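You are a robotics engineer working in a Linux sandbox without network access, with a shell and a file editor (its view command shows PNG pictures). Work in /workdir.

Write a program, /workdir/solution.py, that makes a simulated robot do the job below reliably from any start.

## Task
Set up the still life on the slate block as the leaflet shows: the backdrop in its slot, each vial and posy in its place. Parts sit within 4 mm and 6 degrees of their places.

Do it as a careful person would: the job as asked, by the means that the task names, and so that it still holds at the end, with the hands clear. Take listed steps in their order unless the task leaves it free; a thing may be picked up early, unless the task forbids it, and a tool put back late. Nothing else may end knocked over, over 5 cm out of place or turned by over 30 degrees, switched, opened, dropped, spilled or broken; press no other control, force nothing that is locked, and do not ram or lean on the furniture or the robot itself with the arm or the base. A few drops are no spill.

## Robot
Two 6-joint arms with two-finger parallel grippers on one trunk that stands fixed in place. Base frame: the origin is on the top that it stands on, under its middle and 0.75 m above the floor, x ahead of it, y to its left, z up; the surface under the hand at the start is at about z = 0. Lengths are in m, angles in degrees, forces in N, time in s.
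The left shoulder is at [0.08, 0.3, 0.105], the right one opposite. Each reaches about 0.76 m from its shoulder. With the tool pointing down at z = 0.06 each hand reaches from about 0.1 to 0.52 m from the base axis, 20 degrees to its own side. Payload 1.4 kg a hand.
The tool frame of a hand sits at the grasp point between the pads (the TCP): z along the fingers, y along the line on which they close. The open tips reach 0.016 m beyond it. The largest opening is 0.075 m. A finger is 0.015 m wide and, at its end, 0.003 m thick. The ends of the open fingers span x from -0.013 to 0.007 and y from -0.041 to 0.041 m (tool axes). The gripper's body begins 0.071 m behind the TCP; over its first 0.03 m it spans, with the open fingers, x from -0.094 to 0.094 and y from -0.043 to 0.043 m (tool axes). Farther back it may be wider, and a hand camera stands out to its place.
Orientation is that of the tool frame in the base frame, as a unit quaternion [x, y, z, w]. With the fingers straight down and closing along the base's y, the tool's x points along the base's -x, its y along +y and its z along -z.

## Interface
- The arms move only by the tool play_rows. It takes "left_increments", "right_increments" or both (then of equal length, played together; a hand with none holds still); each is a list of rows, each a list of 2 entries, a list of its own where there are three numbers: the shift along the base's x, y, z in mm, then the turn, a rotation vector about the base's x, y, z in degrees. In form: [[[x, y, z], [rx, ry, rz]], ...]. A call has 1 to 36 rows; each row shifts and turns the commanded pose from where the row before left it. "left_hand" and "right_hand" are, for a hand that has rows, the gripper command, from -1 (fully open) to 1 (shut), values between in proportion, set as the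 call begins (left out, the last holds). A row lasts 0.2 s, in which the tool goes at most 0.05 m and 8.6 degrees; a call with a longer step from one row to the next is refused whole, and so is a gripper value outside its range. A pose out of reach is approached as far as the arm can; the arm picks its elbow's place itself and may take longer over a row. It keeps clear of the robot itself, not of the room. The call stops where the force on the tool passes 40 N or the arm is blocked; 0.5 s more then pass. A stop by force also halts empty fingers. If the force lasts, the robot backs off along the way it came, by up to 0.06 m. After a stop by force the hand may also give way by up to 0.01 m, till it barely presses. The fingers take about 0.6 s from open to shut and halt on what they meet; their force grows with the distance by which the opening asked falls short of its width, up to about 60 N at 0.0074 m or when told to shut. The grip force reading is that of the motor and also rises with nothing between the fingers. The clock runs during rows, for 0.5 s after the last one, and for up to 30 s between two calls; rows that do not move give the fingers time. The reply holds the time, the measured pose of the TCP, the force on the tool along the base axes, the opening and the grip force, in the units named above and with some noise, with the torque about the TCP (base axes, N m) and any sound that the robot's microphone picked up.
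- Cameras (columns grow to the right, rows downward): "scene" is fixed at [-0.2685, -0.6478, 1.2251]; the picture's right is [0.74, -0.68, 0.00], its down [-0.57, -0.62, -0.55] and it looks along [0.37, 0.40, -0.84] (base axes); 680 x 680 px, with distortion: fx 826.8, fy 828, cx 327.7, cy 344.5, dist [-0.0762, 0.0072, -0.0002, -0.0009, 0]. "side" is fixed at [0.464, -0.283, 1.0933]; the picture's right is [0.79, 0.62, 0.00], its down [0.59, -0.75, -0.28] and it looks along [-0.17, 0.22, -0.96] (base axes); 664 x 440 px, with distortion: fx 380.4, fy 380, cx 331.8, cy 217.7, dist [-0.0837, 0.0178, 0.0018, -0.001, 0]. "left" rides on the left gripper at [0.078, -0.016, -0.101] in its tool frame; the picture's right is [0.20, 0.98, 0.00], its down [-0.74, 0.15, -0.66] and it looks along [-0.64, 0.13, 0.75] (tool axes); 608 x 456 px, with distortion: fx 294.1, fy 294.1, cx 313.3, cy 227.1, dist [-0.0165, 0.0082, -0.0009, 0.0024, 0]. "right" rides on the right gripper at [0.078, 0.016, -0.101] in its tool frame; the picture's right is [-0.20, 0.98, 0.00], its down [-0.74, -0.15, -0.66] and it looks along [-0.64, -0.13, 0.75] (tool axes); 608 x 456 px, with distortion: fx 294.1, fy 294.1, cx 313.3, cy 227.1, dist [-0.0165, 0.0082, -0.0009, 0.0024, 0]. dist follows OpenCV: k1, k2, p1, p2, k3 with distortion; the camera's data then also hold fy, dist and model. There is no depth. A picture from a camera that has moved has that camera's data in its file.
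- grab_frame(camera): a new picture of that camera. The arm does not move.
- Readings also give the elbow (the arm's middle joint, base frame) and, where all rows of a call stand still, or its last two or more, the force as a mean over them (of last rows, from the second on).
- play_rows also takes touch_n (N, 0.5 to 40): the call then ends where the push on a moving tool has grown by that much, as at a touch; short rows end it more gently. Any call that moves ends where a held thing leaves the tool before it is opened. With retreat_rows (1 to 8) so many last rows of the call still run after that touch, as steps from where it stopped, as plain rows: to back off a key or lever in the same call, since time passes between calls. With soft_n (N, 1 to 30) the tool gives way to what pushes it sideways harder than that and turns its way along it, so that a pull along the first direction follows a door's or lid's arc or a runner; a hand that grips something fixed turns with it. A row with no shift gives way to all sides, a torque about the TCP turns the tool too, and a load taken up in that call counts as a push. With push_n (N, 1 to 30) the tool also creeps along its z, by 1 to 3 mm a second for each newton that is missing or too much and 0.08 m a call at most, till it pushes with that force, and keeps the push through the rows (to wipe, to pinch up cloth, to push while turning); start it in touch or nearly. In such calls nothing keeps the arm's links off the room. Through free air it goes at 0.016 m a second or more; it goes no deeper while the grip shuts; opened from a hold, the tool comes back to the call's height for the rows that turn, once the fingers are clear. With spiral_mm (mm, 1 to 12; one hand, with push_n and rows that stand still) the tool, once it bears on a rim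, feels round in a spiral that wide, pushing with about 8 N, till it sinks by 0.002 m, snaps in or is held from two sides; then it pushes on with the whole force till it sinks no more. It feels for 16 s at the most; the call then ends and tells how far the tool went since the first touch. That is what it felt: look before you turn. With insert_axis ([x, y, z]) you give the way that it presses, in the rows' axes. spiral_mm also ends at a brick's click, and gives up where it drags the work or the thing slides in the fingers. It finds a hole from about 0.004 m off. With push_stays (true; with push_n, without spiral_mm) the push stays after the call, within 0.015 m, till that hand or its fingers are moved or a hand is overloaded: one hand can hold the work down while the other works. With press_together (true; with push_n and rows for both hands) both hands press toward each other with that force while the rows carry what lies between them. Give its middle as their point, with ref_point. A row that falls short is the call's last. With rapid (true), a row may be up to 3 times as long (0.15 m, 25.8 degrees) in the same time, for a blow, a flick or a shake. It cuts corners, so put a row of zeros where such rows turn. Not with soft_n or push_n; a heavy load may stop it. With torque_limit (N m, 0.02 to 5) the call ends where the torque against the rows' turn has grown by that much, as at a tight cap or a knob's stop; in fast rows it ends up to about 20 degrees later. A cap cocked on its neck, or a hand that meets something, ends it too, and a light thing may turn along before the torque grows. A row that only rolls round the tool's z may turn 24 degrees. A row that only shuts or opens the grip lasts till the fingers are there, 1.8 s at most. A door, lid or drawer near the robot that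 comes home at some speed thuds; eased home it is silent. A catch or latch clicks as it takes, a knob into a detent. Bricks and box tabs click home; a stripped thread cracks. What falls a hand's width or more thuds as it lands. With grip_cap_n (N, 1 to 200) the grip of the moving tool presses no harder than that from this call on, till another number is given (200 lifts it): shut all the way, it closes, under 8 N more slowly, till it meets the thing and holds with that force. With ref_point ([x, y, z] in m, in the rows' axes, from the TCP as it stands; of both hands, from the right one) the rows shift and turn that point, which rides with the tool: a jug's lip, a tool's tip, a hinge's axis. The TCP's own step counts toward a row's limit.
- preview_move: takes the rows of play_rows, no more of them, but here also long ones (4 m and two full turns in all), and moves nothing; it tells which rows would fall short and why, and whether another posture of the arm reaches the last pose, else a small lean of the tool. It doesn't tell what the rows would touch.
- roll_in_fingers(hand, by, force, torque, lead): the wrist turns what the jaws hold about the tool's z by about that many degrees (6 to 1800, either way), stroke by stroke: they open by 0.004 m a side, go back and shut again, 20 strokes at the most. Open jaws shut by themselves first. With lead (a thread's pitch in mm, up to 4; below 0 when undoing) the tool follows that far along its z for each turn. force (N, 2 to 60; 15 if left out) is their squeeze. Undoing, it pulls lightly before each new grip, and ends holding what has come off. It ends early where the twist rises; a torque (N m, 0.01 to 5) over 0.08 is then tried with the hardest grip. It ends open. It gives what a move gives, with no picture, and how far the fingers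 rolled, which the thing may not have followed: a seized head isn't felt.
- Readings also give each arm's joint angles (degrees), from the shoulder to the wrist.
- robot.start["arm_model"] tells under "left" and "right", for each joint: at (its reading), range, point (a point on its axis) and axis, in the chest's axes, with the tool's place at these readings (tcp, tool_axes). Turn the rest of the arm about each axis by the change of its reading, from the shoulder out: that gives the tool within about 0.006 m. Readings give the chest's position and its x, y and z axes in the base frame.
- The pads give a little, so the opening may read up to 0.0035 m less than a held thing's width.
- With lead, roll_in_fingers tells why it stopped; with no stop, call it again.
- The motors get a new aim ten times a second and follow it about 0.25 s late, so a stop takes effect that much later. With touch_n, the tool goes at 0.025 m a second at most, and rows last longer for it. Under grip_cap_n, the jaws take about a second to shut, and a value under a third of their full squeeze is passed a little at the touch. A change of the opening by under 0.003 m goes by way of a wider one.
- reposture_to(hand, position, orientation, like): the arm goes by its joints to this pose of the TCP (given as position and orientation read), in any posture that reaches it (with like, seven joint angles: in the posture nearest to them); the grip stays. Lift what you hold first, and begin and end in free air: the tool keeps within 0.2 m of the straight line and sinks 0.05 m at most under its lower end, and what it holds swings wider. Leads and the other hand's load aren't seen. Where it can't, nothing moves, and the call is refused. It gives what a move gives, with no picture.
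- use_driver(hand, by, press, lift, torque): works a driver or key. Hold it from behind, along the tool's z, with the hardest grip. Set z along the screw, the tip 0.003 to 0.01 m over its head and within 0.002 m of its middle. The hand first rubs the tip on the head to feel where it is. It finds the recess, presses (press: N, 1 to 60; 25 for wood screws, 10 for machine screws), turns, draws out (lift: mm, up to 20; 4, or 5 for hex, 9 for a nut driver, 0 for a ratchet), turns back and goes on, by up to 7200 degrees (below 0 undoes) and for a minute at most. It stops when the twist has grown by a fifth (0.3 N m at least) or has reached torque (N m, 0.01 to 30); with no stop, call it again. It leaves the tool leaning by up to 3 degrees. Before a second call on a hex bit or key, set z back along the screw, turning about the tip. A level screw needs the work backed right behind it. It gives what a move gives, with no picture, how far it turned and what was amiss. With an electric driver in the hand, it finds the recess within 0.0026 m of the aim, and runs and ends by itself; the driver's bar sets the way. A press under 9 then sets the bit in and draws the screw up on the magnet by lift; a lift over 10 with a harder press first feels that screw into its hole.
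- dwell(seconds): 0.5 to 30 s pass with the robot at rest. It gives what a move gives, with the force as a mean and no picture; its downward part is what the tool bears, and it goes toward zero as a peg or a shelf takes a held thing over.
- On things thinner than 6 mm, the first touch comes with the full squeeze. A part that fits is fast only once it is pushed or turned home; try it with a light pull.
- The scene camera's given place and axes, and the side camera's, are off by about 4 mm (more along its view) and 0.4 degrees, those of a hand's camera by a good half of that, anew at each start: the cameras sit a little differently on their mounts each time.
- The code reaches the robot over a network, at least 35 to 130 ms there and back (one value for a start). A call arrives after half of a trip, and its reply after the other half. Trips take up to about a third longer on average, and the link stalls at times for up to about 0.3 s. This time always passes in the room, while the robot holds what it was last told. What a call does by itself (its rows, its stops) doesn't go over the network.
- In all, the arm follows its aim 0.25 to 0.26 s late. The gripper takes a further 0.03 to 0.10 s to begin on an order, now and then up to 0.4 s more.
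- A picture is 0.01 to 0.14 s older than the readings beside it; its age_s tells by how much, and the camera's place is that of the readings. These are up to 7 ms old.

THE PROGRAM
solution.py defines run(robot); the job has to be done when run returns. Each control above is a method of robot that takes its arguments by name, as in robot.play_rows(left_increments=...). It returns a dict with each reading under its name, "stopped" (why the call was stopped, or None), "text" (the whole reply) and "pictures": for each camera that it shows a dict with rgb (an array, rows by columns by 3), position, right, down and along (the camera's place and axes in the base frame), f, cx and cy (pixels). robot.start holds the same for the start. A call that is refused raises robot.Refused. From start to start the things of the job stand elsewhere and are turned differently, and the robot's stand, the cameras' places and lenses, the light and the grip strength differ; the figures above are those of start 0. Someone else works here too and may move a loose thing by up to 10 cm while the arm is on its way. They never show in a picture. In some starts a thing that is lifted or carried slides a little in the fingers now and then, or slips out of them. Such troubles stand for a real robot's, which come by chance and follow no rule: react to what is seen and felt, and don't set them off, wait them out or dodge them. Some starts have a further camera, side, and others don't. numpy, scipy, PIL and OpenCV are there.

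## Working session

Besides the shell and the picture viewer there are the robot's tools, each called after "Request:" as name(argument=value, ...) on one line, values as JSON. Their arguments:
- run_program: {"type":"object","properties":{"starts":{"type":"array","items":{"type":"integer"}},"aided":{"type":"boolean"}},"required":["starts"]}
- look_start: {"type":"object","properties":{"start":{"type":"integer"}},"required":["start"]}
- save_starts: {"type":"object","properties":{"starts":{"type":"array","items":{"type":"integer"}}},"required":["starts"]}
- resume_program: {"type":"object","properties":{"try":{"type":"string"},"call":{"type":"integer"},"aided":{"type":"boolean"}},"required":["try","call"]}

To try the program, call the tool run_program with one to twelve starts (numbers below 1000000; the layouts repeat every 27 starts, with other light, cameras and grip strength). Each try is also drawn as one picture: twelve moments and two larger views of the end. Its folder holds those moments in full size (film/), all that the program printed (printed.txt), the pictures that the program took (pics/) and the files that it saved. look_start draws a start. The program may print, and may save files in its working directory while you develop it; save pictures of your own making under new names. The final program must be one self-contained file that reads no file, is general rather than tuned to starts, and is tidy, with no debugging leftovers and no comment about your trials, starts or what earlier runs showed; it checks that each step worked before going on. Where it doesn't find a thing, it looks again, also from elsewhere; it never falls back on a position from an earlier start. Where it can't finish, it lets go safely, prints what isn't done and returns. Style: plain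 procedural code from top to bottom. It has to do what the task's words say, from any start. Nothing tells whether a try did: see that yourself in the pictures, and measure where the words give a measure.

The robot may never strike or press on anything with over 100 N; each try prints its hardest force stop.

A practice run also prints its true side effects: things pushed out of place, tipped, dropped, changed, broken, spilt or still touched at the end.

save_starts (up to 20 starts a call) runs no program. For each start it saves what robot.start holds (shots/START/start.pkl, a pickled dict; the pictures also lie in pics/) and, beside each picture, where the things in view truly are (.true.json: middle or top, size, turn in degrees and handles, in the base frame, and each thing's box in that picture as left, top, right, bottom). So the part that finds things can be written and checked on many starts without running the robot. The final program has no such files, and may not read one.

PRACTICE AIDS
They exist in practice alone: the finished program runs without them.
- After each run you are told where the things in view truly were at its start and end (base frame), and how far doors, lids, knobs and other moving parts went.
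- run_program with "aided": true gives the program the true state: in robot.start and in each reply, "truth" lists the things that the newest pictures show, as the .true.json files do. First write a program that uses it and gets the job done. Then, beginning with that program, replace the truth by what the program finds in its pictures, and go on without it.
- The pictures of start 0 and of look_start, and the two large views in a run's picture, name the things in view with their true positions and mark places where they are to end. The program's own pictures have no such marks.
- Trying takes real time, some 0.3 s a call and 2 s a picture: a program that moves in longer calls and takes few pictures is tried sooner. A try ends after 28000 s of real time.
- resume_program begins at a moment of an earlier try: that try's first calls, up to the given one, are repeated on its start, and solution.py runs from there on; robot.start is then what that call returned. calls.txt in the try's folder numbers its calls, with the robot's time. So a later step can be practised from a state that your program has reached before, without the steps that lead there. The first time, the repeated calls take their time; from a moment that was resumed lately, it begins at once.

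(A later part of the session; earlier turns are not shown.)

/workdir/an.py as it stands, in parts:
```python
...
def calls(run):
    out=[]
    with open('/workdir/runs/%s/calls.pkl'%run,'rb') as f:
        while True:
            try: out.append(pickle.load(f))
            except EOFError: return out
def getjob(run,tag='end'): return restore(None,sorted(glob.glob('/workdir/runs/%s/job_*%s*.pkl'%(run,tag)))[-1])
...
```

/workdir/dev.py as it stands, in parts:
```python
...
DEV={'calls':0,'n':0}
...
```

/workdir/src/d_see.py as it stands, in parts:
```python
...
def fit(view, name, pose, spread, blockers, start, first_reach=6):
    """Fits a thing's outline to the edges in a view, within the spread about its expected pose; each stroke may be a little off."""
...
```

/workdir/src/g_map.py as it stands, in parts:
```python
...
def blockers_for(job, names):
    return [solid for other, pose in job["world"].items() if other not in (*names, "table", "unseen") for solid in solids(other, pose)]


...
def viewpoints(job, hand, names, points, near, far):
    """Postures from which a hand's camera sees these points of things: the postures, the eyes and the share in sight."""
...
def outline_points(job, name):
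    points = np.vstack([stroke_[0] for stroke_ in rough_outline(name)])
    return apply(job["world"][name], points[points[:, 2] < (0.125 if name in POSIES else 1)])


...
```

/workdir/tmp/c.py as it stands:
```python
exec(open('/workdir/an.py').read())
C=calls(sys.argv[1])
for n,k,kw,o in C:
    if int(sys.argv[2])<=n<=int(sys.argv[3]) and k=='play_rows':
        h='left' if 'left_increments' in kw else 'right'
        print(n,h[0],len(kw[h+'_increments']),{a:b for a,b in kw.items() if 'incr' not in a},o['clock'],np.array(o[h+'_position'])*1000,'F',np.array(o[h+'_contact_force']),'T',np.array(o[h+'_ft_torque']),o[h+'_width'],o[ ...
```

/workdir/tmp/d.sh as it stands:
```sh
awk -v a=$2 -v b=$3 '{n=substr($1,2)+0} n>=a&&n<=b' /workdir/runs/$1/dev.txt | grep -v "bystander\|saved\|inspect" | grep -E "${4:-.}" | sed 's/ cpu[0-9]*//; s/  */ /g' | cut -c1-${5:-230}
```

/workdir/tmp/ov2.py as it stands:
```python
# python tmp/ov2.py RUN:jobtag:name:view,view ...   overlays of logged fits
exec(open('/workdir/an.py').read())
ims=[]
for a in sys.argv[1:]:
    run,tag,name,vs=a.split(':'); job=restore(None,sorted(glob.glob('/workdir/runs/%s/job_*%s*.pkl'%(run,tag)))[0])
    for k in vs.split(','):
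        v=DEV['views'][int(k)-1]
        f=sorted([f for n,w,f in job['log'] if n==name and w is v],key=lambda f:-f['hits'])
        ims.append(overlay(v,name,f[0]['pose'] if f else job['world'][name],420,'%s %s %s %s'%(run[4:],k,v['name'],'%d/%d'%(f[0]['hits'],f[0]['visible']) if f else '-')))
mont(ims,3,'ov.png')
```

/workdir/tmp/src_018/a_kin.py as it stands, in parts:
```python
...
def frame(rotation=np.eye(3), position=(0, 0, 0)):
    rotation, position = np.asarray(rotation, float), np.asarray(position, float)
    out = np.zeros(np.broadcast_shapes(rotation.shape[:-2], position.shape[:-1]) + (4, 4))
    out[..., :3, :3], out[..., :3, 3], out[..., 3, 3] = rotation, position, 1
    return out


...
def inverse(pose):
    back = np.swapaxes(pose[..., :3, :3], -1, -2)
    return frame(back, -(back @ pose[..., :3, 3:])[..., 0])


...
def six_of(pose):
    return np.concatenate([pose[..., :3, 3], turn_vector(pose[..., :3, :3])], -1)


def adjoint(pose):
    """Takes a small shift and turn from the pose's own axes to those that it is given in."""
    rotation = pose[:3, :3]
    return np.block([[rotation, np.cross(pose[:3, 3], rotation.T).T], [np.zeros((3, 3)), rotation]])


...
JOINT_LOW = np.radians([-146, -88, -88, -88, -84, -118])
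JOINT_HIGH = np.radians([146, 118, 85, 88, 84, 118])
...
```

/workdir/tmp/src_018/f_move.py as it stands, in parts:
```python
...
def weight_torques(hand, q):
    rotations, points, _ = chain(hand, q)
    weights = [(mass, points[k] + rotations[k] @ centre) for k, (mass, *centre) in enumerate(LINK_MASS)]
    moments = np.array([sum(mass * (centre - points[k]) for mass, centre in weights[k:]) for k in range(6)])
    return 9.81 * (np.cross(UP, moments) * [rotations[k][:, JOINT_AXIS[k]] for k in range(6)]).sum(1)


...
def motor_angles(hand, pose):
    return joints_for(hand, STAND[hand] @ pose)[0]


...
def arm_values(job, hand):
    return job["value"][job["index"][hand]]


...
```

```bash
cd /workdir; cp -r src tmp/src_019; ls runs/019_start40 | grep -v job_; for r in runs/019*; do echo $r; grep -E "END" $r/dev.txt | tr -s ' ' | cut -c1-330; done; grep -c BUG runs/019*/dev.txt; for r in runs/019*; do echo $r; grep -E "BALANCE|REVIEW board|STRAIGHTEN|TROUBLE" $r/dev.txt | tr -s ' ' | sed 's/cpu[0-9]*//' | cut -c1-150; done
```

```text
calls.pkl
calls.txt
dev.txt
film
film.png
pics
printed.txt
sight.txt
solution.py
v
runs/019_start29
[735 1483s cpu248] END ('board', '[1.9 0.3 0. ] tilt 0') ('blue', '[0.8 0.4 0. ] tilt 0') ('orange', '[ 1.1 -0.3 0. ] tilt 0') ('green', '[ 0.5 -0.6 -0. ] tilt 0') ('yellow', '[1.2 1.3 0. ] tilt 0') ('teal', '[0.6 1. 0. ] tilt 0') ('pink', '[0.9 0.3 0. ] tilt 0')
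runs/019_start32
[556 1113s cpu180] END ('board', '[-0.7 -2.8 0. ] tilt 1') ('blue', '[-0.6 -0.2 0. ] tilt 0') ('orange', '[-0.5 -0. 0. ] tilt 0') ('green', '[-0.3 0.1 -0. ] tilt 0') ('yellow', '[0. 1.1 0. ] tilt 0') ('teal', '[-2.4 -0.6 0. ] tilt 0') ('pink', '[ 1. -0.5 0. ] tilt 0')
runs/019_start36
[636 1253s cpu180] END ('board', '[2. 0.6 0. ] tilt 0') ('blue', '[-0.1 1.1 0. ] tilt 0') ('orange', '[ 0.1 -0.4 0. ] tilt 0') ('green', '[ 0.1 0.3 -0. ] tilt 0') ('yellow', '[-0.1 1.1 0. ] tilt 0') ('teal', '[-0.3 -1.3 0. ] tilt 0') ('pink', '[ 0.7 -1. 0. ] tilt 0')
runs/019_start37
[444 853s cpu134] END ('board', '[1. 0.8 0. ] tilt 0') ('blue', '[0.2 0.3 0. ] tilt 0') ('orange', '[-0.7 0.5 0. ] tilt 0') ('green', '[-0.4 -0. -0. ] tilt 0') ('yellow', '[-0.6 -0.9 0. ] tilt 0') ('teal', '[-1.9 1.3 0. ] tilt 0') ('pink', '[-1. -2.2 0. ] tilt 1')
runs/019_start39
[530 1024s cpu165] END ('board', '[0.3 0.1 0. ] tilt 0') ('blue', '[-0.2 0.9 0. ] tilt 0') ('orange', '[-0.1 0.3 0. ] tilt 0') ('green', '[ 0.7 0.5 -0. ] tilt 0') ('yellow', '[1.2 0.9 0. ] tilt 0') ('teal', '[-0.8 -0.4 0. ] tilt 0') ('pink', '[-1.4 -0.3 0. ] tilt 0')
runs/019_start40
[545 1043s cpu151] END ('board', '[ 0.3 -0.6 0. ] tilt 0') ('blue', '[-0.1 0. 0. ] tilt 0') ('orange', '[-0.2 -0.2 0. ] tilt 0') ('green', '[-0.2 -0.5 -0. ] tilt 0') ('yellow', '[-1.3 -0.8 0. ] tilt 0') ('teal', '[1. 0.6 0. ] tilt 0') ('pink', '[-0.4 -1.5 0. ] tilt 0')
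runs/019_start42
[496 977s cpu145] END ('board', '[ 0.6 -0.1 0. ] tilt 0') ('blue', '[-0.1 0.8 0. ] tilt 0') ('orange', '[0.2 0.1 0. ] tilt 0') ('green', '[-0.4 -0.1 -0. ] tilt 0') ('yellow', '[-0.6 2.1 0. ] tilt 0') ('teal', '[-0.3 -0.8 0. ] tilt 0') ('pink', '[-0.9 -1. 0. ] tilt 0')
runs/019_start43
[627 1189s cpu194] END ('board', '[ 0.1 -1. 0. ] tilt 0') ('blue', '[-0.2 -0.5 0. ] tilt 0') ('orange', '[0.4 0.2 0. ] tilt 0') ('green', '[ 0.4 0.1 -0. ] tilt 0') ('yellow', '[ 0.6 -1.1 0. ] tilt 0') ('teal', '[-0.4 0.8 0. ] tilt 0') ('pink', '[-0.4 0.7 0. ] tilt 0')
runs/019_start44
[496 1029s cpu154] END ('board', '[1. 1.2 0. ] tilt 0') ('blue', '[0.2 0.1 0. ] tilt 0') ('orange', '[0. 0.2 0. ] tilt 0') ('green', '[-0.1 0.3 -0. ] tilt 0') ('yellow', '[0.8 0.9 0. ] tilt 0') ('teal', '[ 0.8 -0.4 0. ] tilt 0') ('pink', '[1.1 1.9 0. ] tilt 0')
runs/019_start29/dev.txt:0
runs/019_start32/dev.txt:0
runs/019_start36/dev.txt:0
runs/019_start37/dev.txt:0
runs/019_start39/dev.txt:0
runs/019_start40/dev.txt:0
runs/019_start42/dev.txt:0
runs/019_start43/dev.txt:0
runs/019_start44/dev.txt:0
runs/019_start29
[94 254s ] TROUBLE the board jams on its way in ['work_on', 'bring', 'set_in', 'lower'] 
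[195 442s ] BALANCE [1, 0, 1] [-6. 0.4 2.5] true [-7. 0.2 10. ] tilt 7
[203 456s ] REVIEW board 3 [-0.8 1.2 2.5] true [-7. 0.2 10. ] tilt 7
[314 656s ] REVIEW board 3 [-13.3 -0.7 2.4] true [-7. 0.2 10. ] tilt 7
[314 656s ] STRAIGHTEN board 0.019 left (-30,210,50)
[325 680s ] TROUBLE the board jams on its way in ['work_on', 'straighten', 'lower'] 
[358 746s ] BALANCE [0, 0, 1] [ 6. 1.9 -1. ] true [1. 3. 0.] tilt 2
[368 762s ] BALANCE [1, 0, 1] [-0.3 1.2 -0.7] true [1.9 0.3 0. ] tilt 0
[374 774s ] REVIEW board 4 [1.5 0.2 0.7] true [1.9 0.3 0. ] tilt 0
[480 977s ] STRAIGHTEN yellow 0.017 left (0,104,-58)
[716 1444s ] REVIEW board 3 [ 0.7 0.3 -0. ] true [1.9 0.3 0. ] tilt 0
runs/019_start32
[102 260s ] BALANCE [1, 1, 1] [-0.1 -3.4 0.2] true [-0.4 -3.8 0. ] tilt 2
[112 275s ] BALANCE [1, 1, 1] [-0.7 -0.8 0.5] true [-1. -1.9 0. ] tilt 1
[117 281s ] REVIEW board 4 [-1.1 -1.5 0.7] true [-1. -1.9 0. ] tilt 1
[236 509s ] REVIEW board 2 [-0.2 -1.4 0.7] true [-0.7 -2.8 0. ] tilt 1
[537 1075s ] REVIEW board 2 [-0.1 -1.6 0.9] true [-0.7 -2.8 0. ] tilt 1
runs/019_start36
[122 286s ] BALANCE [1, 1, 1] [0.6 1.8 0.7] true [1.4 1.9 0. ] tilt 1
[133 304s ] BALANCE [1, 1, 1] [ 0.4 -0.4 1. ] true [1. 0.9 0. ] tilt 0
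[138 308s ] REVIEW board 4 [ 0.7 0.5 -0. ] true [1. 0.9 0. ] tilt 0
[264 547s ] REVIEW board 2 [ 0.4 0.9 -0.1] true [2. 0.6 0. ] tilt 0
[393 794s ] TROUBLE no longer seen where it was: block, pink posy ['work_on', 'bring', 'set_in', 'lower', 'review', 'inspect', 'glance'] 
[437 878s ] TROUBLE the right hand was stopped as it withdrew ['work_on', 'bring', 'put_down', 'withdraw'] 
[519 1017s ] STRAIGHTEN pink 0.016 left (0,104,82)
[543 1058s ] STRAIGHTEN pink 0.017 right (0,104,-50)
[565 1111s ] TROUBLE the pink posy jams on its way in ['work_on', 'straighten', 'lower'] 
[568 1116s ] TROUBLE the pink posy doesn't come free ['recover', 'back_off', 'rise'] 
[621 1230s ] REVIEW board 3 [ 0.5 0.6 -0.3] true [2. 0.6 0. ] tilt 0
runs/019_start37
[104 248s ] BALANCE [1, 1, 1] [0.9 0.2 0.1] true [1. 0.8 0. ] tilt 0
[109 252s ] REVIEW board 4 [-0. -0.9 0.5] true [1. 0.8 0. ] tilt 0
[154 348s ] STRAIGHTEN blue 0.02 right (-1,62,-60)
[168 373s ] TROUBLE the right hand has no hold of the blue vial ['work_on', 'straighten', 'reach_and_grip', 'carry_along'] 
[259 528s ] REVIEW board 1 [0.4 0. 0.2] true [1. 0.8 0. ] tilt 0
[312 624s ] TROUBLE no longer seen where it was: pink posy ['work_on', 'bring', 'reach_and_grip', 'glance'] 
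[424 818s ] REVIEW board 1 [ 0.3 0.1 -0. ] true [1. 0.8 0. ] tilt 0
runs/019_start39
[124 287s ] BALANCE [1, 1, 0] [0.1 2.6 0.4] true [1. 2.3 0. ] tilt 1
[134 302s ] BALANCE [1, 1, 0] [-0.1 0.1 0.5] true [0.3 0.1 0. ] tilt 0
[139 307s ] REVIEW board 4 [-0.1 -0.3 0.6] true [0.3 0.1 0. ] tilt 0
[261 526s ] REVIEW board 4 [ 0.3 -0.2 0.3] true [0.3 0.1 0. ] tilt 0
[514 1000s ] REVIEW board 3 [ 0. -0.1 0.4] true [0.3 0.1 0. ] tilt 0
runs/019_start40
[100 245s ] BALANCE [1, 1, 1] [ 0.9 -2.2 0.5] true [ 0.9 -2.7 0. ] tilt 1
[110 261s ] BALANCE [1, 1, 1] [-0.1 -0.4 0.4] true [ 0.3 -0.6 0. ] tilt 0
[114 265s ] REVIEW board 3 [ 0.1 -0.1 -0.1] true [ 0.3 -0.6 0. ] tilt 0
[228 452s ] REVIEW board 2 [-0. -0. -0.1] true [ 0.3 -0.6 0. ] tilt 0
[483 930s ] REVIEW board 2 [-0.4 0. 0.4] true [ 0.3 -0.6 0. ] tilt 0
[502 962s ] STRAIGHTEN yellow 0.009 right (5,108,-50)
[527 1007s ] REVIEW board 2 [-0.4 -0. 0.3] true [ 0.3 -0.6 0. ] tilt 0
runs/019_start42
[104 266s ] BALANCE [1, 1, 1] [ 0.8 -1.7 -0.1] true [ 1.1 -1.5 0. ] tilt 1
[114 281s ] BALANCE [1, 1, 1] [0.2 3.9 0.3] true [0.5 4.3 0. ] tilt 2
[124 296s ] BALANCE [1, 1, 1] [ 0.8 -5. 0.4] true [ 0.6 -4.6 0. ] tilt 3
[134 310s ] BALANCE [1, 1, 1] [ 0.7 -0.2 0.7] true [ 0.6 -0.1 0. ] tilt 0
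[137 315s ] REVIEW board 2 [ 0.8 -0.1 0.7] true [ 0.6 -0.1 0. ] tilt 0
[259 521s ] REVIEW board 4 [ 1.3 -0.1 0.5] true [ 0.6 -0.1 0. ] tilt 0
[473 935s ] REVIEW board 2 [-1.3 -0.5 0.2] true [ 0.6 -0.1 0. ] tilt 0
runs/019_start43
[135 297s ] BALANCE [1, 0, 1] [-0.4 3. 0.3] true [-1.1 2.4 0. ] tilt 2
[139 308s ] TROUBLE the left hand has no hold of the board ['work_on', 'bring', 'set_in', 'lower', 'balance', 'settle', 'carry_along'] 
[147 320s ] STRAIGHTEN board 0.02 left (-30,210,70)
[168 346s ] BALANCE [0, 0, 1] [-0. -2.3 -0.2] true [ 0.3 -2.4 0. ] tilt 1
[178 362s ] BALANCE [0, 0, 1] [-0.4 4. -0.1] true [0.1 4. 0. ] tilt 2
[188 379s ] BALANCE [0, 0, 1] [-2.7 -1.1 -1.8] true [ 0.3 -2.4 0. ] tilt 1
[192 382s ] REVIEW board 1 [-1.2 -1.2 0.3] true [ 0.3 -2.4 0. ] tilt 1
[300 562s ] REVIEW board 2 [ 1.1 -1.8 0.4] true [ 0.3 -2.4 0. ] tilt 1
[300 562s ] STRAIGHTEN board 0.022 left (0,210,60)
[321 598s ] BALANCE [0, 0, 1] [-1.8 -2.5 -0. ] true [ 0.5 -3.8 0. ] tilt 1
[331 614s ] BALANCE [0, 0, 1] [ 0.8 -0.2 -0.1] true [ 0.1 -1. 0. ] tilt 0
[335 618s ] REVIEW board 2 [ 0.1 -0.6 0.7] true [ 0.1 -1. 0. ] tilt 0
[609 1150s ] REVIEW board 3 [ 0.7 -0.6 0.4] true [ 0.1 -1. 0. ] tilt 0
runs/019_start44
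[137 343s ] BALANCE [1, 1, 1] [0.3 0.4 0.3] true [0.4 0.4 0. ] tilt 0
[142 346s ] REVIEW board 4 [0.7 0.4 0.8] true [0.4 0.4 0. ] tilt 0
[258 566s ] REVIEW board 2 [1. 0.2 0.1] true [1. 1.2 0. ] tilt 0
[475 984s ] REVIEW board 3 [1.1 0.3 0.6] true [1. 1.2 0. ] tilt 0
```

```bash
cd /workdir && cat tmp/d.sh; sh tmp/d.sh 019_start29 70 375 'OFFER|deep|measured board|firm|TROUBLE|BALANCE|gripped board|PLAN board|HANDOVER|STOPPED|STRAI' 260 | grep -v -E "OFFER (blue|green|orange)" | head -60
```

```text
awk -v a=$2 -v b=$3 '{n=substr($1,2)+0} n>=a&&n<=b' /workdir/runs/$1/dev.txt | grep -v "bystander\|saved\|inspect" | grep -E "${4:-.}" | sed 's/ cpu[0-9]*//; s/  */ /g' | cut -c1-${5:-230}
[77 214s] gripped board change [-0. 0. -0. 0. 0. 0.] width 0.0021 miss [ 2.4 -0.5 4.8 -0.3 -1. 0.1]
[86 225s] measured board 2 in tool [ 5.15 -1.44 0.14 0.14 -3.31 0.29] sd [2.9 0.42 3.42 0.15 0.77 0.14] chi 14.3 true err [ 3.7 -0.3 -2.8] tilt 3.0/0
[92 246s] OFFER board 1 (4, 9) 1.0 [-4.4 -1.4 3.9] [-0.8 -0.5 -6.1] [-5.4 3.3 -7.1] [ 5.1 1.1 -7.6] true off [ 1.9 0.3 17. ] tilt 3
[94 254s] deep [-4.8 -0.3 14.6 -0.3 -0.6 -0.2]
[94 254s] TROUBLE the board jams on its way in ['work_on', 'bring', 'set_in', 'lower'] 
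[102 266s] measured board 4 in tool [-7.91 -0.6 4.22 -0.04 3.53 -0.25] sd [0.67 0.39 0.63 0.1 0.11 0.1 ] chi 41.4 true err [ 0.2 -0.4 -1.1] tilt 10.6/11
[102 266s] PLAN board 0.014 left held None
[111 280s] measured board 1 in tool [13.48 -2.05 8.2 0.65 -6.91 0.07] sd [6.41 0.76 4.41 0.39 1.64 0.17] chi 40.5 true err [ -3. 1.2 -14.8] tilt 6.5/0
[111 280s] PLAN board 0.012 left held None
[111 280s] HANDOVER 0.012 (80,100,-100)
[115 287s] measured board 3 in tool [-11.23 -1.32 -8.7 -0.24 6.18 -0.58] sd [1.68 0.54 0.93 0.14 0.27 0.13] chi 96.5 true err [ 2.6 -1. -2.5] tilt 28.0/28
[128 307s] gripped board change [-0.3 -2. 1.2 0.5 0. -0.1] width 0.0021 miss [ 0.8 0.1 0.9 -0.1 -0.1 0.2]
[132 318s] HANDOVER 0.02 (0,190,-50)
[136 320s] measured board 3 in tool [-0.89 0.38 -1.14 -0.14 0.01 0.09] sd [0.54 0.43 0.82 0.14 0.11 0.11] chi 1.0 true err [-0.1 -0.4 0.8] tilt 41.0/41
[136 320s] firm [-0.76 0.44 -0.86 -0.17 0.01 0.09] true err [ 0.1 -0.6 0.6] tilt 41.0/41
[150 347s] gripped board change [-0.1 -0.1 -0.5 -0. 0.2 0.1] width 0.0021 miss [-1. -0. 0.9 -0.2 0. 0. ]
[162 367s] measured board 3 in tool [10.55 -1.4 0.81 0.08 -2.9 0.13] sd [3.23 0.4 2.72 0.16 0.76 0.14] chi 20.3 true err [ 0.7 0.3 -7.7] tilt 2.1/1
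[162 367s] PLAN board 0.014 left held None
[166 370s] measured board 3 in tool [ 5.29 -0.98 1.88 0.39 -1.53 0.31] sd [3.26 0.44 2.75 0.17 0.66 0.15] chi 5.2 true err [ 1.4 -0.7 -13.3] tilt 1.0/3
[166 370s] firm [ 1.27 -0.82 -0.55 0.47 -1.06 0.34] true err [ 1.2 -0.8 -8.7] tilt 0.5/3
[174 398s] OFFER board 0 (4, 9) 1.0 [-4.6 -1.6 4.1] [-1.3 -1. -2.8] [ 0.7 4.9 -8.7] [ -1.8 -2.7 -10.3] [-0.9 0. -7.7] true off [ 0.1 1.2 24. ] tilt 3
[178 400s] measured board 2 in tool [-1.51 -1.33 -5.08 0.13 0.65 0.13] sd [3.42 0.39 3.2 0.15 0.66 0.12] chi 4.7 true err [ 4.6 -0.4 -3.3] tilt 0.9/2
[178 400s] firm [ 0.85 -1.13 -1.53 0.2 0.5 0.17] true err [ 3.3 -0.6 -7.5] tilt 1.0/2
[183 417s] OFFER board 1 (4, 9) 1.0 [-6.1 -1.1 5.5] [-0.9 -2.8 -6.4] [ -1.3 -0.5 -11.2] [ 3.2 -0.9 -13. ] true off [ 1. 0.8 17. ] tilt 3
[185 424s] deep [ 0.1 0.1 8. 0.1 -0.7 -0.2]
[195 442s] BALANCE [1, 0, 1] [-6. 0.4 2.5] true [-7. 0.2 10. ] tilt 7
[225 488s] firm [-0.2 -0.63 -0.09 -0.26 0.13 0.46] true err [ 0.4 -0.5 -0.8] tilt 0.6/1
[231 508s] deep [-0.5 -0.8 -0.5 -0.5 0.1 0.2]
[260 549s] firm [-0.16 0.71 -0.51 0.34 -0.04 0.32] true err [ 0. -0.1 0.6] tilt 0.6/1
[266 569s] deep [ 0.1 0.8 -0. 0.3 -0.1 -0.1]
[296 621s] firm [ 0.97 0.54 0.69 -0.33 -0.04 -0.34] true err [-0.5 -0.1 0.1] tilt 0.4/0
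[302 641s] deep [ 0.7 0.2 -0. -0.1 -0.8 0.1]
[314 656s] STRAIGHTEN board 0.019 left (-30,210,50)
[323 674s] gripped board change [-0. 0. -0. -0. 0. -0.] width 0.0021 miss [-0.4 0.9 0.9 -0. 0. 0. ]
[325 680s] deep [ 5.2 -1.4 14.9 -0.6 -1.7 -0.2]
[325 680s] TROUBLE the board jams on its way in ['work_on', 'straighten', 'lower'] 
[333 694s] measured board 4 in tool [ -1.25 -0.61 -10.38 -0.03 1.65 -0.33] sd [0.58 0.39 0.51 0.1 0.1 0.1 ] chi 46.6 true err [0.2 0.7 0.8] tilt 6.5/7
[333 694s] PLAN board 0.014 left held None
[342 707s] measured board 3 in tool [ 1.53 -1.98 -2.19 -0.05 -1.64 -0.02] sd [3.34 0.4 2.67 0.14 0.55 0.13] chi 5.6 true err [0.8 0.4 0.7] tilt 0.6/1
[342 707s] firm [ 0.28 -1.73 -0.67 0.01 -1.11 -0.03] true err [-0.3 0.2 0.5] tilt 0.6/1
[350 735s] OFFER board 1 (4, 9) 1.0 [-5.4 -2.6 5.4] [-5.2 -2.3 -1.5] [-2.4 0.4 -5.9] [ -1.5 -2. -11. ] [ -1.6 -1.2 -14. ] true off [ 0.6 -0.1 8. ] tilt 0
[351 737s] deep [ 0.8 1.2 2. 0.3 -0.2 -0. ]
[358 746s] BALANCE [0, 0, 1] [ 6. 1.9 -1. ] true [1. 3. 0.] tilt 2
[368 762s] BALANCE [1, 0, 1] [-0.3 1.2 -0.7] true [1.9 0.3 0. ] tilt 0
```

```bash
cd /workdir && sh tmp/d.sh 019_start36 375 440 . 200 | grep -v -E "inspect|saved"; echo; sh tmp/d.sh 019_start36 505 625 . 200 | grep -v -E "inspect|saved"
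```

```text
[378 767s] OFFER teal 1 (4, 0) -1.0 [-0.7 -1.2 4.8] [-0.1 -0.1 -2.8] [-1.2 1.3 -4.9] [ -0.1 3. -11.4] true off [-1.2 -0.9 71. ] tilt 1
[382 767s] measured teal 2 in tool [ 0.29 0. 0.47 -0. -0.11 -0. ] sd [6.78 1. 4.28 0.69 0.54 0.69] chi 0.1 true err [-0. -0.4 0.6] tilt 1.1/1
[382 767s] firm [ 0.27 -0.01 0.42 -0. -0.07 -0. ] true err [ 0. -0.4 0.6] tilt 1.0/1
[383 776s] deep [ 1.4 -0.6 0.8 -0.2 -0.2 0.1]
[384 779s] rest [ 0.6 -1.6 0.9 -0.4 -0.1 -0. ] true off [ 0.1 -0.4 1. ] tilt 0
[398 797s] try block [ 309. -258. -0.] [-0. 0. 1.] [1, 0, 1, -1]
[398 797s] try block [ 306. -261. -0.] [-0. 0. 1.] [1, 0, 1, 0]
[398 797s] try block [ 307. -261. 0.] [0. 0. 1.] [1, 0, 1, 0]
[398 797s] FOUND block [ 308.82 -257.58 -0. ] [-0. 0. 1.] true err [ 0. -0. 15.] tilt 0.0/0
[398 797s] try teal [ 302. -241. 13.] [-0. 0. 1.] [1, 1, 1, 1]
[398 797s] FOUND teal [ 301.79 -241.48 13. ] [-0. -0.01 1. ] true err [1.6 2.2 0. ] tilt 0.5/0
[398 797s] try pink [ 263. -388. 5.] [ 0.05 -1. 0.08] [0, 1, 0, 1]
[398 797s] try pink [ 231. -728. 20.] [0.24 0.97 0. ] [0, -1, 0, 0]
[398 797s] FOUND pink [ 268.34 -389.3 -1.74] [ 0. -0.99 0.12] true err [-0.6 4.8 -9.6] tilt 83.4/90
[403 813s] confirmed block true err [ 0. -0. 15.] tilt 0.0/0
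[409 828s] confirmed pink true err [-3.8 3.6 -9.4] tilt 83.5/90
[409 828s] confirmed teal true err [1.5 2.3 0. ] tilt 0.5/0
[409 828s] PLAN pink 0.007 right (-6,102,100) [0.21 0.18 0.01]
[418 845s] gripped pink change [ 0.1 0.1 -0.2 -0.1 -0. -0.4] width 0.0053 miss [-0.5 0.1 0.3 -0.2 0. -0. ]
[432 867s] measured pink 3 in tool [ -1.36 1.53 -12.12 -0.09 6.6 0.01] sd [5.34 0.54 1.45 0.67 0.48 0.34] chi 90.6 true err [ 1.6 -2.2 0.7] tilt 91.8/92
[434 873s] down [ 0.1 -0.8 7.8 0.3 0.1 0.3] true err [ 1.5 -2.6 0.3] tilt 85.4/85
[437 878s] TROUBLE the right hand was stopped as it withdrew ['work_on', 'bring', 'put_down', 'withdraw'] 

[505 995s] OFFER pink 1 (4, 0) -1.0 [-0. -0.7 7.2] [-0.3 -1.1 0.6] [-1.8 -3.5 -9.3] [ 0.1 0.5 -16.5] true off [ 1.4 0.9 34. ] tilt 1
[509 995s] measured pink 3 in tool [ 0.19 0.03 -1.36 0.02 0.66 -0.15] sd [7.96 0.77 5.59 0.68 3.37 0.49] chi 0.1 true err [-0.7 -0.4 0.5] tilt 1.5/1
[509 995s] firm [ 0.01 0.17 -0.1 0. 0.06 -0.08] true err [-1. 0.8 0.6] tilt 1.0/1
[510 1002s] deep [0.1 0.5 1.4 0.1 0.2 0.1]
[511 1005s] rest [-0.7 0.4 0.2 0. 0.1 0. ] true off [-0.3 -0.6 0. ] tilt 0
[519 1017s] REVIEW pink 4 [ 0.4 5.2 -0.2] true [0.7 4.4 0. ] tilt 3
[519 1017s] STRAIGHTEN pink 0.016 left (0,104,82)
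[533 1041s] gripped pink change [ 0. 0. -0. 0. -0. -0.] width 0.0106 miss [-0.3 -0.7 1.5 -0.3 -0.2 -0.1]
[534 1043s] deep [ 1.9 -0.3 -0.2 -0.2 -0.2 0.1]
[535 1046s] rest [ 1.4 0.2 -0.2 -0. -0.2 -0.1] true off [0.1 0.3 0. ] tilt 2
[543 1058s] REVIEW pink 4 [-4.2 0.7 -0.2] true [-4. 0.9 0. ] tilt 3
[543 1058s] STRAIGHTEN pink 0.017 right (0,104,-50)
[564 1109s] gripped pink change [ 0. 0. 0. -0. 0. -0.] width 0.0053 miss [ 0.5 3. 10.8 -0.1 -0.2 -0.6]
[565 1111s] deep [ 2.6 -3.1 9. 0.2 -0.6 -0.6]
[565 1111s] TROUBLE the pink posy jams on its way in ['work_on', 'straighten', 'lower'] 
[568 1116s] TROUBLE the pink posy doesn't come free ['recover', 'back_off', 'rise'] 
[584 1149s] measured pink 8 in tool [-0. -0.55 -3.55 -0.03 1.27 -0.06] sd [3.04 0.31 2.53 0.54 0.39 0.46] chi 4.6 true err [ 2.1 -1.1 -0.1] tilt 2.9/3
[584 1149s] firm [-1.23 -0.54 -1.93 -0.05 1. -0.08] true err [ 2.1 -1.4 -2.1] tilt 3.1/3
[584 1149s] PLAN pink 0.008 right held None
[596 1175s] measured pink 2 in tool [ 0.25 -0. 0.92 -0. 0.51 -0. ] sd [4.36 1. 3.82 0.69 0.6 0.69] chi 0.5 true err [-0.2 0.2 -1.4] tilt 0.3/0
[596 1175s] firm [ 0.51 -0.03 0.63 0.01 0.42 0.01] true err [-0.1 0.1 -1. ] tilt 0.2/0
[602 1197s] OFFER pink 1 (4, 0) -1.0 [-0.5 0.4 7.5] [ 1. 1.3 -1.1] [-2.6 0. -5. ] [ -1.5 4.6 -11.3] true off [-1.9 -2.1 41. ] tilt 1
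[606 1197s] measured pink 3 in tool [ 0.64 -0. 0.73 0. -0.24 0. ] sd [6.04 1. 5.27 0.69 0.57 0.69] chi 0.4 true err [-0.2 0.2 -1.3] tilt 1.3/1
[606 1197s] firm [ 0.56 -0.03 0.64 -0. -0.15 -0. ] true err [-0.1 0.1 -1.3] tilt 1.2/1
[607 1204s] deep [ 0.2 -1.3 2. -0.1 -0.1 0. ]
[608 1207s] rest [ 0.6 0.6 -0.2 0.2 -0.2 -0.1] true off [ 0.7 -1. 1. ] tilt 0
[615 1212s] REVIEW pink 4 [ 0.7 -0.8 -0. ] true [ 0.7 -1. 0. ] tilt 0
[621 1230s] REVIEW board 3 [ 0.5 0.6 -0.3] true [2. 0.6 0. ] tilt 0
```

```bash
cd /workdir && awk '$1>=384&&$1<=398' runs/019_start36/sight.txt | tr '\n' ';'; echo; python tmp/c.py 019_start36 384 394 | cut -c1-220; awk '($1>=82&&$1<=86||$1>=158&&$1<=166)&&$3=="board"' runs/019_start29/sight.txt | tr '\n' ';'; ls runs/019_start29 | grep job | head -30 | tr '\n' ' '
```

```text
388 v/174_left.png block 1 109 120;388 v/174_left.png pink 0 0 0;388 v/174_left.png teal 1 22 22;389 v/175_right.png block 1 54 56;389 v/175_right.png pink 1 26 41;389 v/175_right.png teal 1 2 3;390 v/176_scene.png block 1 72 73;390 v/176_scene.png teal 1 6 6;391 v/177_side.png block 0 4 5;391 v/177_side.png pink 1 63 71;391 v/177_side.png teal 1 0 0;393 v/178_right.png block -1 33 131;393 v/178_right.png pink -1 15 63;393 v/178_right.png teal 1 19 22;398 v/179_scene.png block 1 101 103;398 v/180_side.png block 0 6 8;398 v/181_left.png block 1 112 119;398 v/182_right.png block -1 52 131;398 v/179_scene.png block 1 100 103;398 v/180_side.png block 0 6 6;398 v/181_left.png block 1 113 120;398 v/182_right.png block 0 63 142;398 v/179_scene.png block 1 100 102;398 v/180_side.png block 0 4 5;398 v/181_left.png block 1 113 120;398 v/182_right.png block 0 51 122;398 v/179_scene.png teal 1 17 17;398 v/180_side.png teal 1 0 0;398 v/181_left.png teal 1 22 22;398 v/182_right.png teal 1 19 22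;398 v/179_scene.png teal 0 0 0;398 v/180_side.png teal 0 0 0;398 v/181_left.png teal 0 0 0;398 v/182_right.png teal 0 0 0;398 v/179_scene.png teal 0 0 0;398 v/180_side.png teal 0 0 0;398 v/181_left.png teal 0 0 0;398 v/182_right.png teal 0 0 0;398 v/179_scene.png pink 0 0 0;398 v/180_side.png pink 0 0 0;398 v/181_left.png pink -1 0 40;398 v/182_right.png pink -1 0 40;398 v/180_side.png pink 1 48 56;398 v/181_left.png pink 0 0 0;398 v/182_right.png pink 1 22 23;398 v/180_side.png pink -1 0 71;398 v/181_left.png pink 0 0 0;398 v/182_right.png pink 0 0 0;
384 r 13 {} 779.0 [ 297.4 -244.7  115.2] F [ 0.   0.2 -1.1] T [0.01 0.   0.04] 0.0062 9.1 []
385 r 5 {'right_hand': 0.6266666666666667} 780.6 [ 297.5 -244.9  115.2] F [ 0.1 -0.8  0.2] T [ 0.   -0.03  0.  ] 0.0143 0.1 []
386 r 4 {'right_hand': 0.36} 782.2 [ 297.2 -244.7  115.4] F [ 1.5 -1.9  0. ] T [ 0.05 -0.02  0.  ] 0.0244 0.1 []
387 r 9 {} 784.5 [ 261.1 -227.6  147.7] F [ 0.6 -2.2 -0.2] T [-0.01 -0.02 -0.01] 0.0244 0.0 []
392 r 34 {} 794.4 [ 231.2 -203.4  150.4] F [0.4 0.9 0.6] T [0.04 0.02 0.05] 0.0244 0.0 []
84 v/042_scene.png board 1 82 82;85 v/043_side.png board 0 23 23;86 v/044_left.png board 1 32 39;160 v/076_scene.png board 1 83 84;161 v/077_side.png board 1 31 31;162 v/078_left.png board 1 27 32;164 v/079_scene.png board 1 81 85;165 v/080_side.png board 1 25 25;166 v/081_left.png board 1 26 30;job_061_cal.pkl job_086_board.pkl job_094_trouble.pkl job_111_board.pkl job_162_board.pkl job_166_board.pkl job_178_board.pkl job_225_blue.pkl job_260_orange.pkl job_296_green.pkl job_325_trouble.pkl job_342_board.pkl job_433_yellow.pkl job_459_yellow.pkl job_565_teal.pkl job_588_teal.pkl job_665_pink.pkl job_690_pink.pkl job_735_end.pkl 
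```

```bash
cd /workdir && python tmp/ov2.py 019_start29:166_board:board:79,80,81 019_start36:393_trouble:block:175,178 019_start36:393_trouble:pink:178
```

```text
(no output)
```

View /workdir/tmp/ov.png

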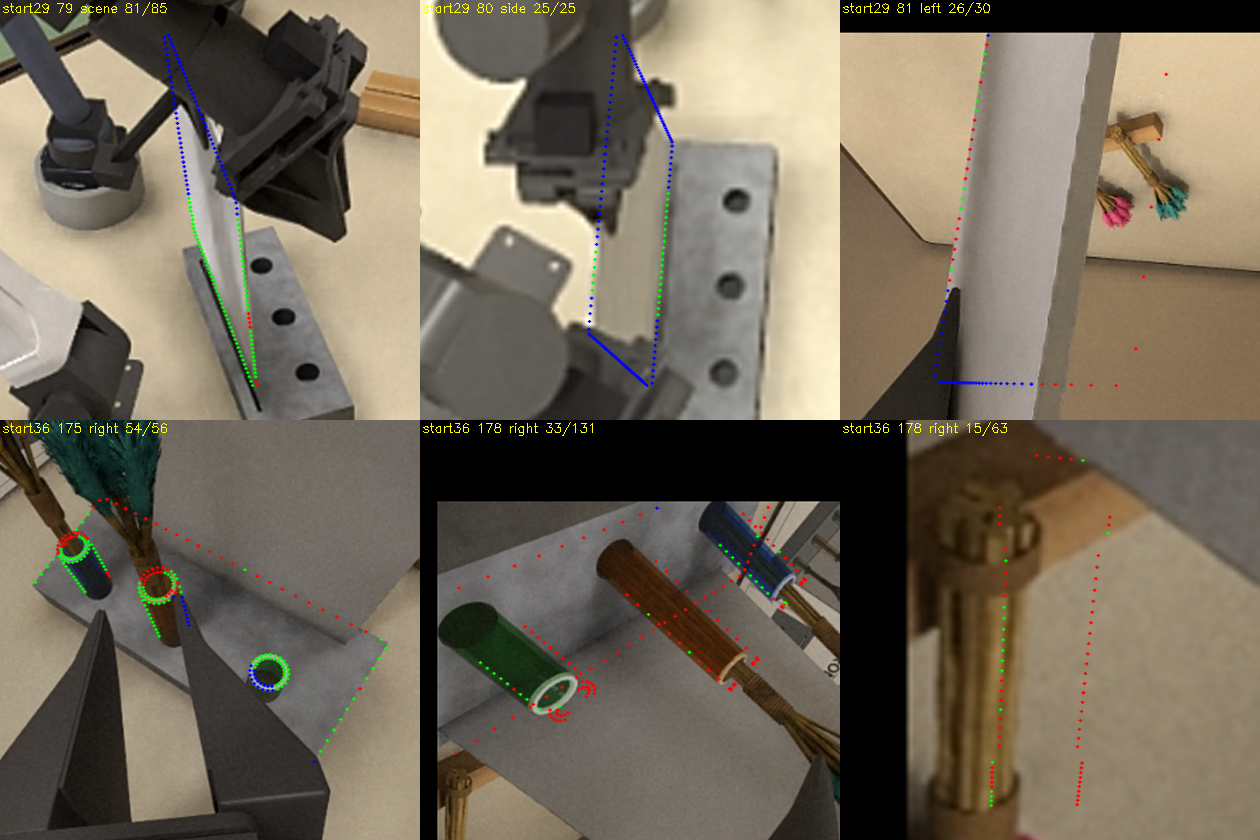

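```bash
cd /workdir && cat > tmp/t30.py <<'E'
exec(open('/workdir/an.py').read())
job=getjob('019_start36','393_trouble'); B=job['world']['block']
print('values',(arm_values(job,'right')[:24].reshape(4,6)*57.3).round(2))
for k in (178,):
    v=DEV['views'][k-1]; bl=blockers_for(job,['block'])
    S=v['slopes'][:,:6]; seen=inverse(v['pose'])@B; J=-adjoint(inverse(seen))@S
    sp=J@np.diag([.005,.005,.005,.03,.03,.03])**2@J.T+np.eye(6)*1e-7
    for r in (6,14,25):
        f=fit(v,'block',B,sp,bl,B,r); print(r,f['hits'],f['visible'],np.degrees(np.linalg.solve(J,six_of(inverse(B)@f['pose']))))
    print(np.degrees(v['angles']),v['trend'],weight_torques('right',v['angles']))
for v in DEV['views']:
    if v['name']=='right' and any(s['view'] is v and s['name']=='block' for s in job['sightings']): print(v['file'][2:5],np.degrees(v['angles']).round(),weight_torques('right',v['angles'])[3:],[round(s['trust'],2) for s in job['sightings'] if s['view'] is v and s['name']=='block'])
job=getjob('019_start29','162_board')
pts=np.vstack([outline_points(job,'board'),outline_points(job,'block')[::3]])
for P in (pts,pts[pts[:,2]<.17]):
  for near,far in ((.16,.38),(.38,.65)):
    q,e,s=viewpoints(job,'right',['board','block'],P,near,far); print(len(P),len(q),np.sort(s)[-5:])
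E
python tmp/t30.py | tr -s ' ' | sed 's/np.float64//g' | cut -c1-200; grep -n "no travel" -A3 runs/019_start29/dev.txt | head -20
```

```text
values [[ 0.35 -0.51 0.26 -3.51 -1.42 -1.41]
 [-0.01 0.04 0.03 0.02 0. -0.08]
 [-0. 0.06 -0.04 0.49 0.56 -0.01]
 [-0. 0.15 0. 0.09 0.12 -0.03]]
6 34 131 [-0.35 -0.02 0.21 -1.05 -0.19 0.25]
14 120 134 [-0.86 -0.32 0.09 -3.89 -0.25 -4.45]
25 125 135 [-1.04 -0.28 -0.06 -3.95 -0.04 -4.62]
[ 75.53 -53.91 58.5 58.57 -70.92 94.96] [-1. -1. 1. -1. -1. 1.] [-0. -1.04 5.83 0.8 0.43 -0.02]
008 [ 68. -25. -4. 80. 1. 97.] [ 1.22 -0.03 -0.02] [(0.93)]
011 [ 34. -25. -5. 79. -0. 98.] [ 1.23 -0.02 -0.02] [(0.81)]
012 [ -0. -24. -5. 80. -0. 97.] [ 1.22 -0.03 -0.02] [(0.94)]
022 [ 67. -56. 62. 57. -40. -100.] [0.88 0.32 0.01] [(0.72)]
024 [-52. -34. 68. 40. 60. 50.] [ 0.58 -0.44 -0.03] [(0.94)]
025 [-33. -25. 23. 82. 28. -97.] [ 0.54 -0.21 0.01] [(0.9)]
027 [ 87. -46. 53. 73. -63. 103.] [ 0.48 0.44 -0.01] [(0.64)]
029 [ 48. 22. 14. 78. -39. -51.] [-0.39 0.31 0. ] [(0.9)]
030 [-36. 22. 17. 83. 47. 27.] [-0.56 -0.33 -0.01] [(0.95)]
069 [ 50. 3. 16. 75. -49. -64.] [0.16 0.41 0.01] [(0.89)]
075 [ 40. 17. 14. 76. -42. -71.] [-0.18 0.36 -0. ] [(0.88)]
077 [ 47. 22. 12. 77. -41. -62.] [-0.3 0.34 -0. ] [(0.84)]
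089 [ -68. -17. 34. 83. 52. -103.] [ 0.02 -0.38 0. ] [(0.78)]
093 [ -63. -9. 43. 79. 60. -107.] [-0.27 -0.4 -0. ] [(0.83)]
095 [ -63. -9. 43. 79. 60. -107.] [-0.26 -0.4 -0. ] [(0.85)]
098 [23. 13. 7. 85. 24. 42.] [-0.16 -0.22 -0. ] [(0.91)]
104 [ 24. -10. 27. 78. 10. 1.] [ 0.11 -0.09 -0.01] [(0.92)]
109 [ 46. 7. 32. 85. -33. -42.] [-0.66 0.25 -0. ] [(0.59)]
110 [ 53. 15. 28. 85. -29. -36.] [-0.75 0.22 -0. ] [(0.92)]
113 [ 53. 15. 28. 85. -29. -36.] [-0.75 0.22 -0. ] [(0.8)]
134 [ 45. -39. 77. -23. -52. 12.] [1.4 0.11 0. ] [(0.77)]
143 [ 42. 23. -10. 66. -16. 95.] [ 0.57 0.11 -0.01] [(0.83)]
148 [ 45. 29. -5. 71. -13. 97.] [0.13 0.09 0. ] [(0.96)]
152 [ 47. 29. -8. 74. -14. 99.] [0.12 0.09 0. ] [(0.95)]
163 [ 67. -30. 26. 67. -45. -104.] [0.88 0.35 0.01] [(0.79)]
169 [ 53. -28. 38. 69. -55. -107.] [ 0.53 0.43 -0. ] [(0.93)]
173 [ 54. -28. 46. 60. -54. -106.] [ 0.51 0.43 -0. ] [(0.88)]
175 [ 69. -19. 51. 69. -57. -78.] [-0.03 0.44 -0. ] [(0.73)]
37 0 []
37 0 []
25 0 []
25 0 []
```

```bash
cd /workdir && python tmp/c.py 019_start36 552 569 | cut -c1-260; cat > tmp/t30.py <<'E'
exec(open('/workdir/an.py').read())
C=calls('019_start36')
for n in (387,392,556,558,560,565,568):
    o=C[n-1][3]
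    if 'right_position' in o: print(n,o['right_joint angles'],np.degrees(motor_angles('right',frame(Rotation.from_quat(o['right_orientation']).as_matrix(),o['right_position']))).round(1),[l for l in o['text'].split('\n') if 'reach' in l or 'lean' in l])
print(np.degrees(JOINT_LOW),np.degrees(JOINT_HIGH))
E
python tmp/t30.py | cut -c1-500; sh tmp/d.sh 019_start37 130 185 . 200; sh tmp/d.sh 019_start37 305 330 . 200; python tmp/c.py 019_start43 128 142 | cut -c1-200
```

```text
554 r 17 {} 1081.1 [ 215.2 -254.8  132.9] F [-0.6 -0.1 -0.1] T [ 0.01  0.03 -0.01] 0.032 0.0 []
555 r 13 {} 1084.3 [ 216.6 -254.1  131.2] F [ 0.2 -1.  -0.7] T [ 0.01  0.01 -0.03] 0.032 0.1 []
556 r 13 {} 1087.5 [ 216.2 -253.2  130.9] F [ 0.2 -0.7 -1.1] T [ 0.01 -0.01  0.  ] 0.032 0.1 []
557 r 13 {} 1090.7 [ 215.7 -253.2  130.1] F [-0.6 -1.2  0. ] T [-0.02  0.03 -0.02] 0.032 0.0 []
558 r 8 {} 1092.8 [ 247.2 -272.3  124.1] F [ 0.1 -0.2 -0.2] T [-0.01  0.05 -0.04] 0.032 0.0 []
559 r 13 {} 1096.0 [ 247.8 -272.4  124.3] F [-0.5  0.1  0. ] T [-0.03  0.   -0.01] 0.032 0.0 []
560 r 13 {} 1099.2 [ 248.5 -272.2  124.1] F [ 0.1 -0.8  0.3] T [0.   0.03 0.01] 0.032 0.1 []
561 r 13 {} 1102.4 [ 248.5 -272.5  124.4] F [ 0.4 -0.8 -0.4] T [-0.02  0.02  0.01] 0.032 0.1 []
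562 r 13 {} 1105.5 [ 248.4 -272.3  124.1] F [-1.  -0.8  0.1] T [ 0.02  0.01 -0.02] 0.032 0.0 []
563 r 1 {'right_hand': 0.5733333333333333} 1107.1 [ 248.5 -272.4  124.2] F [0.4 0.  0.6] T [0.02 0.01 0.02] 0.0161 0.0 []
564 r 4 {'right_hand': 1.0, 'grip_cap_n': 12} 1109.2 [ 248.3 -272.6  124.3] F [-0.1 -0.1 -0.8] T [-0.05  0.03  0.01] 0.0053 11.7 []
565 r 6 {} 1111.0 [ 243.6 -272.1  134.2] F [ 1.2 -0.1  0.2] T [0.01 0.04 0.  ] 0.0057 14.1 []
567 r 8 {} 1115.3 [ 245.4 -268.6  169.5] F [ 0.3  0.  -0.8] T [-0.01  0.01  0.05] 0.0057 14.4 []
568 r 7 {} 1116.3 [ 247.1 -265.7  186.3] F [-1.1 -1.2 -1.1] T [ 0.07 -0.02 -0.03] 0.0057 14.6 []
387 [69.3, -18.1, 0.0, 141.3, 69.3, 146.6, -77.7] [ 69.3 -18.   51.2  69.4 -56.6 -77.6] []
392 [76.4, -52.8, 0.0, 148.1, 60.2, 161.3, 97.3] [ 76.3 -52.9  58.2  60.  -71.3  97.2] []
556 [76.3, -17.8, 0.0, 140.6, 83.7, 132.4, -61.1] [ 76.3 -17.8  50.6  83.7 -42.5 -61. ] []
558 [61.3, -24.5, 0.0, 144.2, 72.2, 136.6, -81.3] [ 61.2 -24.5  54.2  72.2 -46.6 -81.4] []
560 [60.7, -24.8, 0.0, 144.2, 71.7, 136.6, -82.6] [ 60.7 -24.8  54.1  71.7 -46.5 -82.6] []
565 [63.3, -25.4, 0.0, 143.1, 75.3, 137.5, -77.2] [ 63.4 -25.4  53.1  75.3 -47.5 -77.1] []
568 [63.1, -25.3, 0.0, 131.0, 86.9, 137.4, -76.5] [ 63.2 -25.3  41.   87.  -47.5 -76.3] ['right hand out of reach, approached as far as the arm can: row 2 (row 2: joint 4 at its end (1 is at the shoulder); short by 0.005 m and 0.0 degrees)']
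[-146.  -88.  -88.  -88.  -84. -118.] [146. 118.  85.  88.  84. 118.]
[135 304s] measured blue 2 in tool [-1.02 -1.18 0.11 -0.02 0.24 0.01] sd [0.59 0.37 0.63 0.67 0.42 0.68] chi 1.7 true err [-0.2 -0.3 0. ] tilt 0.3/1
[135 304s] firm [-0.88 -1.2 0.01 -0.01 0.2 0.02] true err [-0.2 -0.3 0.2] tilt 0.3/1
[141 324s] OFFER blue 1 (8, 0) 1.0 [-1.8 -0. 5.8] [ 1. 1.5 -3.6] [ 1.3 0.9 -6.7] [ 0.4 0.1 -15.4] true off [-0.8 0.1 7. ] tilt 2
[142 327s] deep [-0.7 -0.3 1. 0.3 0.2 -0. ]
[143 330s] rest [-0.8 -0.7 1.5 0.3 0.2 -0. ] true off [-1. 1.1 2. ] tilt 1
[154 348s] REVIEW blue 1 [ 0.3 0.4 26.3] true [-0. 1.3 0. ] tilt 0
[154 348s] STRAIGHTEN blue 0.02 right (-1,62,-60)
[168 373s] gripped blue change [ 0. 0. -0. 0. 0. -0.] width 0.0 miss [-0.8 -0.5 2.5 -0.3 -0.3 -0.1]
[168 373s] TROUBLE the right hand has no hold of the blue vial ['work_on', 'straighten', 'reach_and_grip', 'carry_along'] 
[180 388s] try blue [381. -64. 8.] [-0. 0. 1.] [1, 1, 0, 0]
[180 388s] try blue [385. -70. 0.] [0. 0. 1.] [1, -1, 0, 0]
[180 388s] FOUND blue [381.49 -64.52 8.23] [-0. -0. 1.] true err [ 0.2 -1.3 0.2] tilt 0.1/0
[180 388s] confirmed blue true err [ 0.2 -1.3 0.2] tilt 0.1/0
[180 388s] PLAN orange 0.019 right (-1,73,60) None
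[312 624s] TROUBLE no longer seen where it was: pink posy ['work_on', 'bring', 'reach_and_grip', 'glance'] 
[317 627s] try pink [ 337. -291. 5.] [-0.28 -0.96 0.08] [1, 1, 0, 1]
[317 627s] try pink [ 336. -303. 20.] [-0.3 -0.95 0. ] [1, 1, 0, 1]
[317 627s] FOUND pink [ 337.95 -302.67 19.67] [-0.32 -0.95 0. ] true err [10.5 0.7 -0.3] tilt 90.0/90
[324 641s] confirmed pink true err [8.9 0.8 0.3] tilt 90.1/90
[324 641s] PLAN teal 0.011 right (-6,60,82) None
128 l 13 {} 288.6 [ 158.4 -116.   253.8] F [-1.2 -1.5  0. ] T [ 0.02  0.03 -0.02] 0.002 52.0 []
129 l 13 {} 291.8 [ 159.2 -115.5  252.6] F [-0.2  0.6 -0.2] T [-0.02  0.06 -0.01] 0.002 51.8 []
130 l 3 {'left_hand': 1.0, 'grip_cap_n': 4} 293.5 [ 160.  -115.6  252.8] F [-0.1 -0.4 -0.5] T [ 0.   -0.01  0.02] 0.0027 5.7 []
131 l 5 {'left_hand': 0.84} 295.2 [ 160.2 -115.5  253. ] F [ 0.1  0.7 -1.3] T [ 0.04  0.02 -0.01] 0.006 0.0 []
132 l 4 {'left_hand': 0.4666666666666667} 296.8 [ 160.1 -115.5  253.2] F [ 0.7 -0.1 -1.5] T [ 0.07  0.02 -0.02] 0.02 0.0 []
136 l 13 {} 301.7 [ 160.6 -117.9  257.5] F [-0.3 -0.9  0.4] T [-0.01  0.01 -0.01] 0.02 0.0 []
137 l 1 {'left_hand': 0.7866666666666666} 303.6 [ 160.7 -117.8  257.5] F [-1.5  0.1 -0.7] T [ 0.    0.   -0.01] 0.0083 0.0 []
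138 l 4 {'left_hand': 1.0, 'grip_cap_n': 200} 305.2 [ 160.7 -117.9  257.5] F [-0.8  0.2 -0.5] T [0.04 0.01 0.02] 0.0 38.4 []
139 l 13 {} 308.5 [ 162.9 -118.6  260.9] F [-0.6  1.3 -1.1] T [ 0.01  0.02 -0.03] 0.0 38.4 []
```

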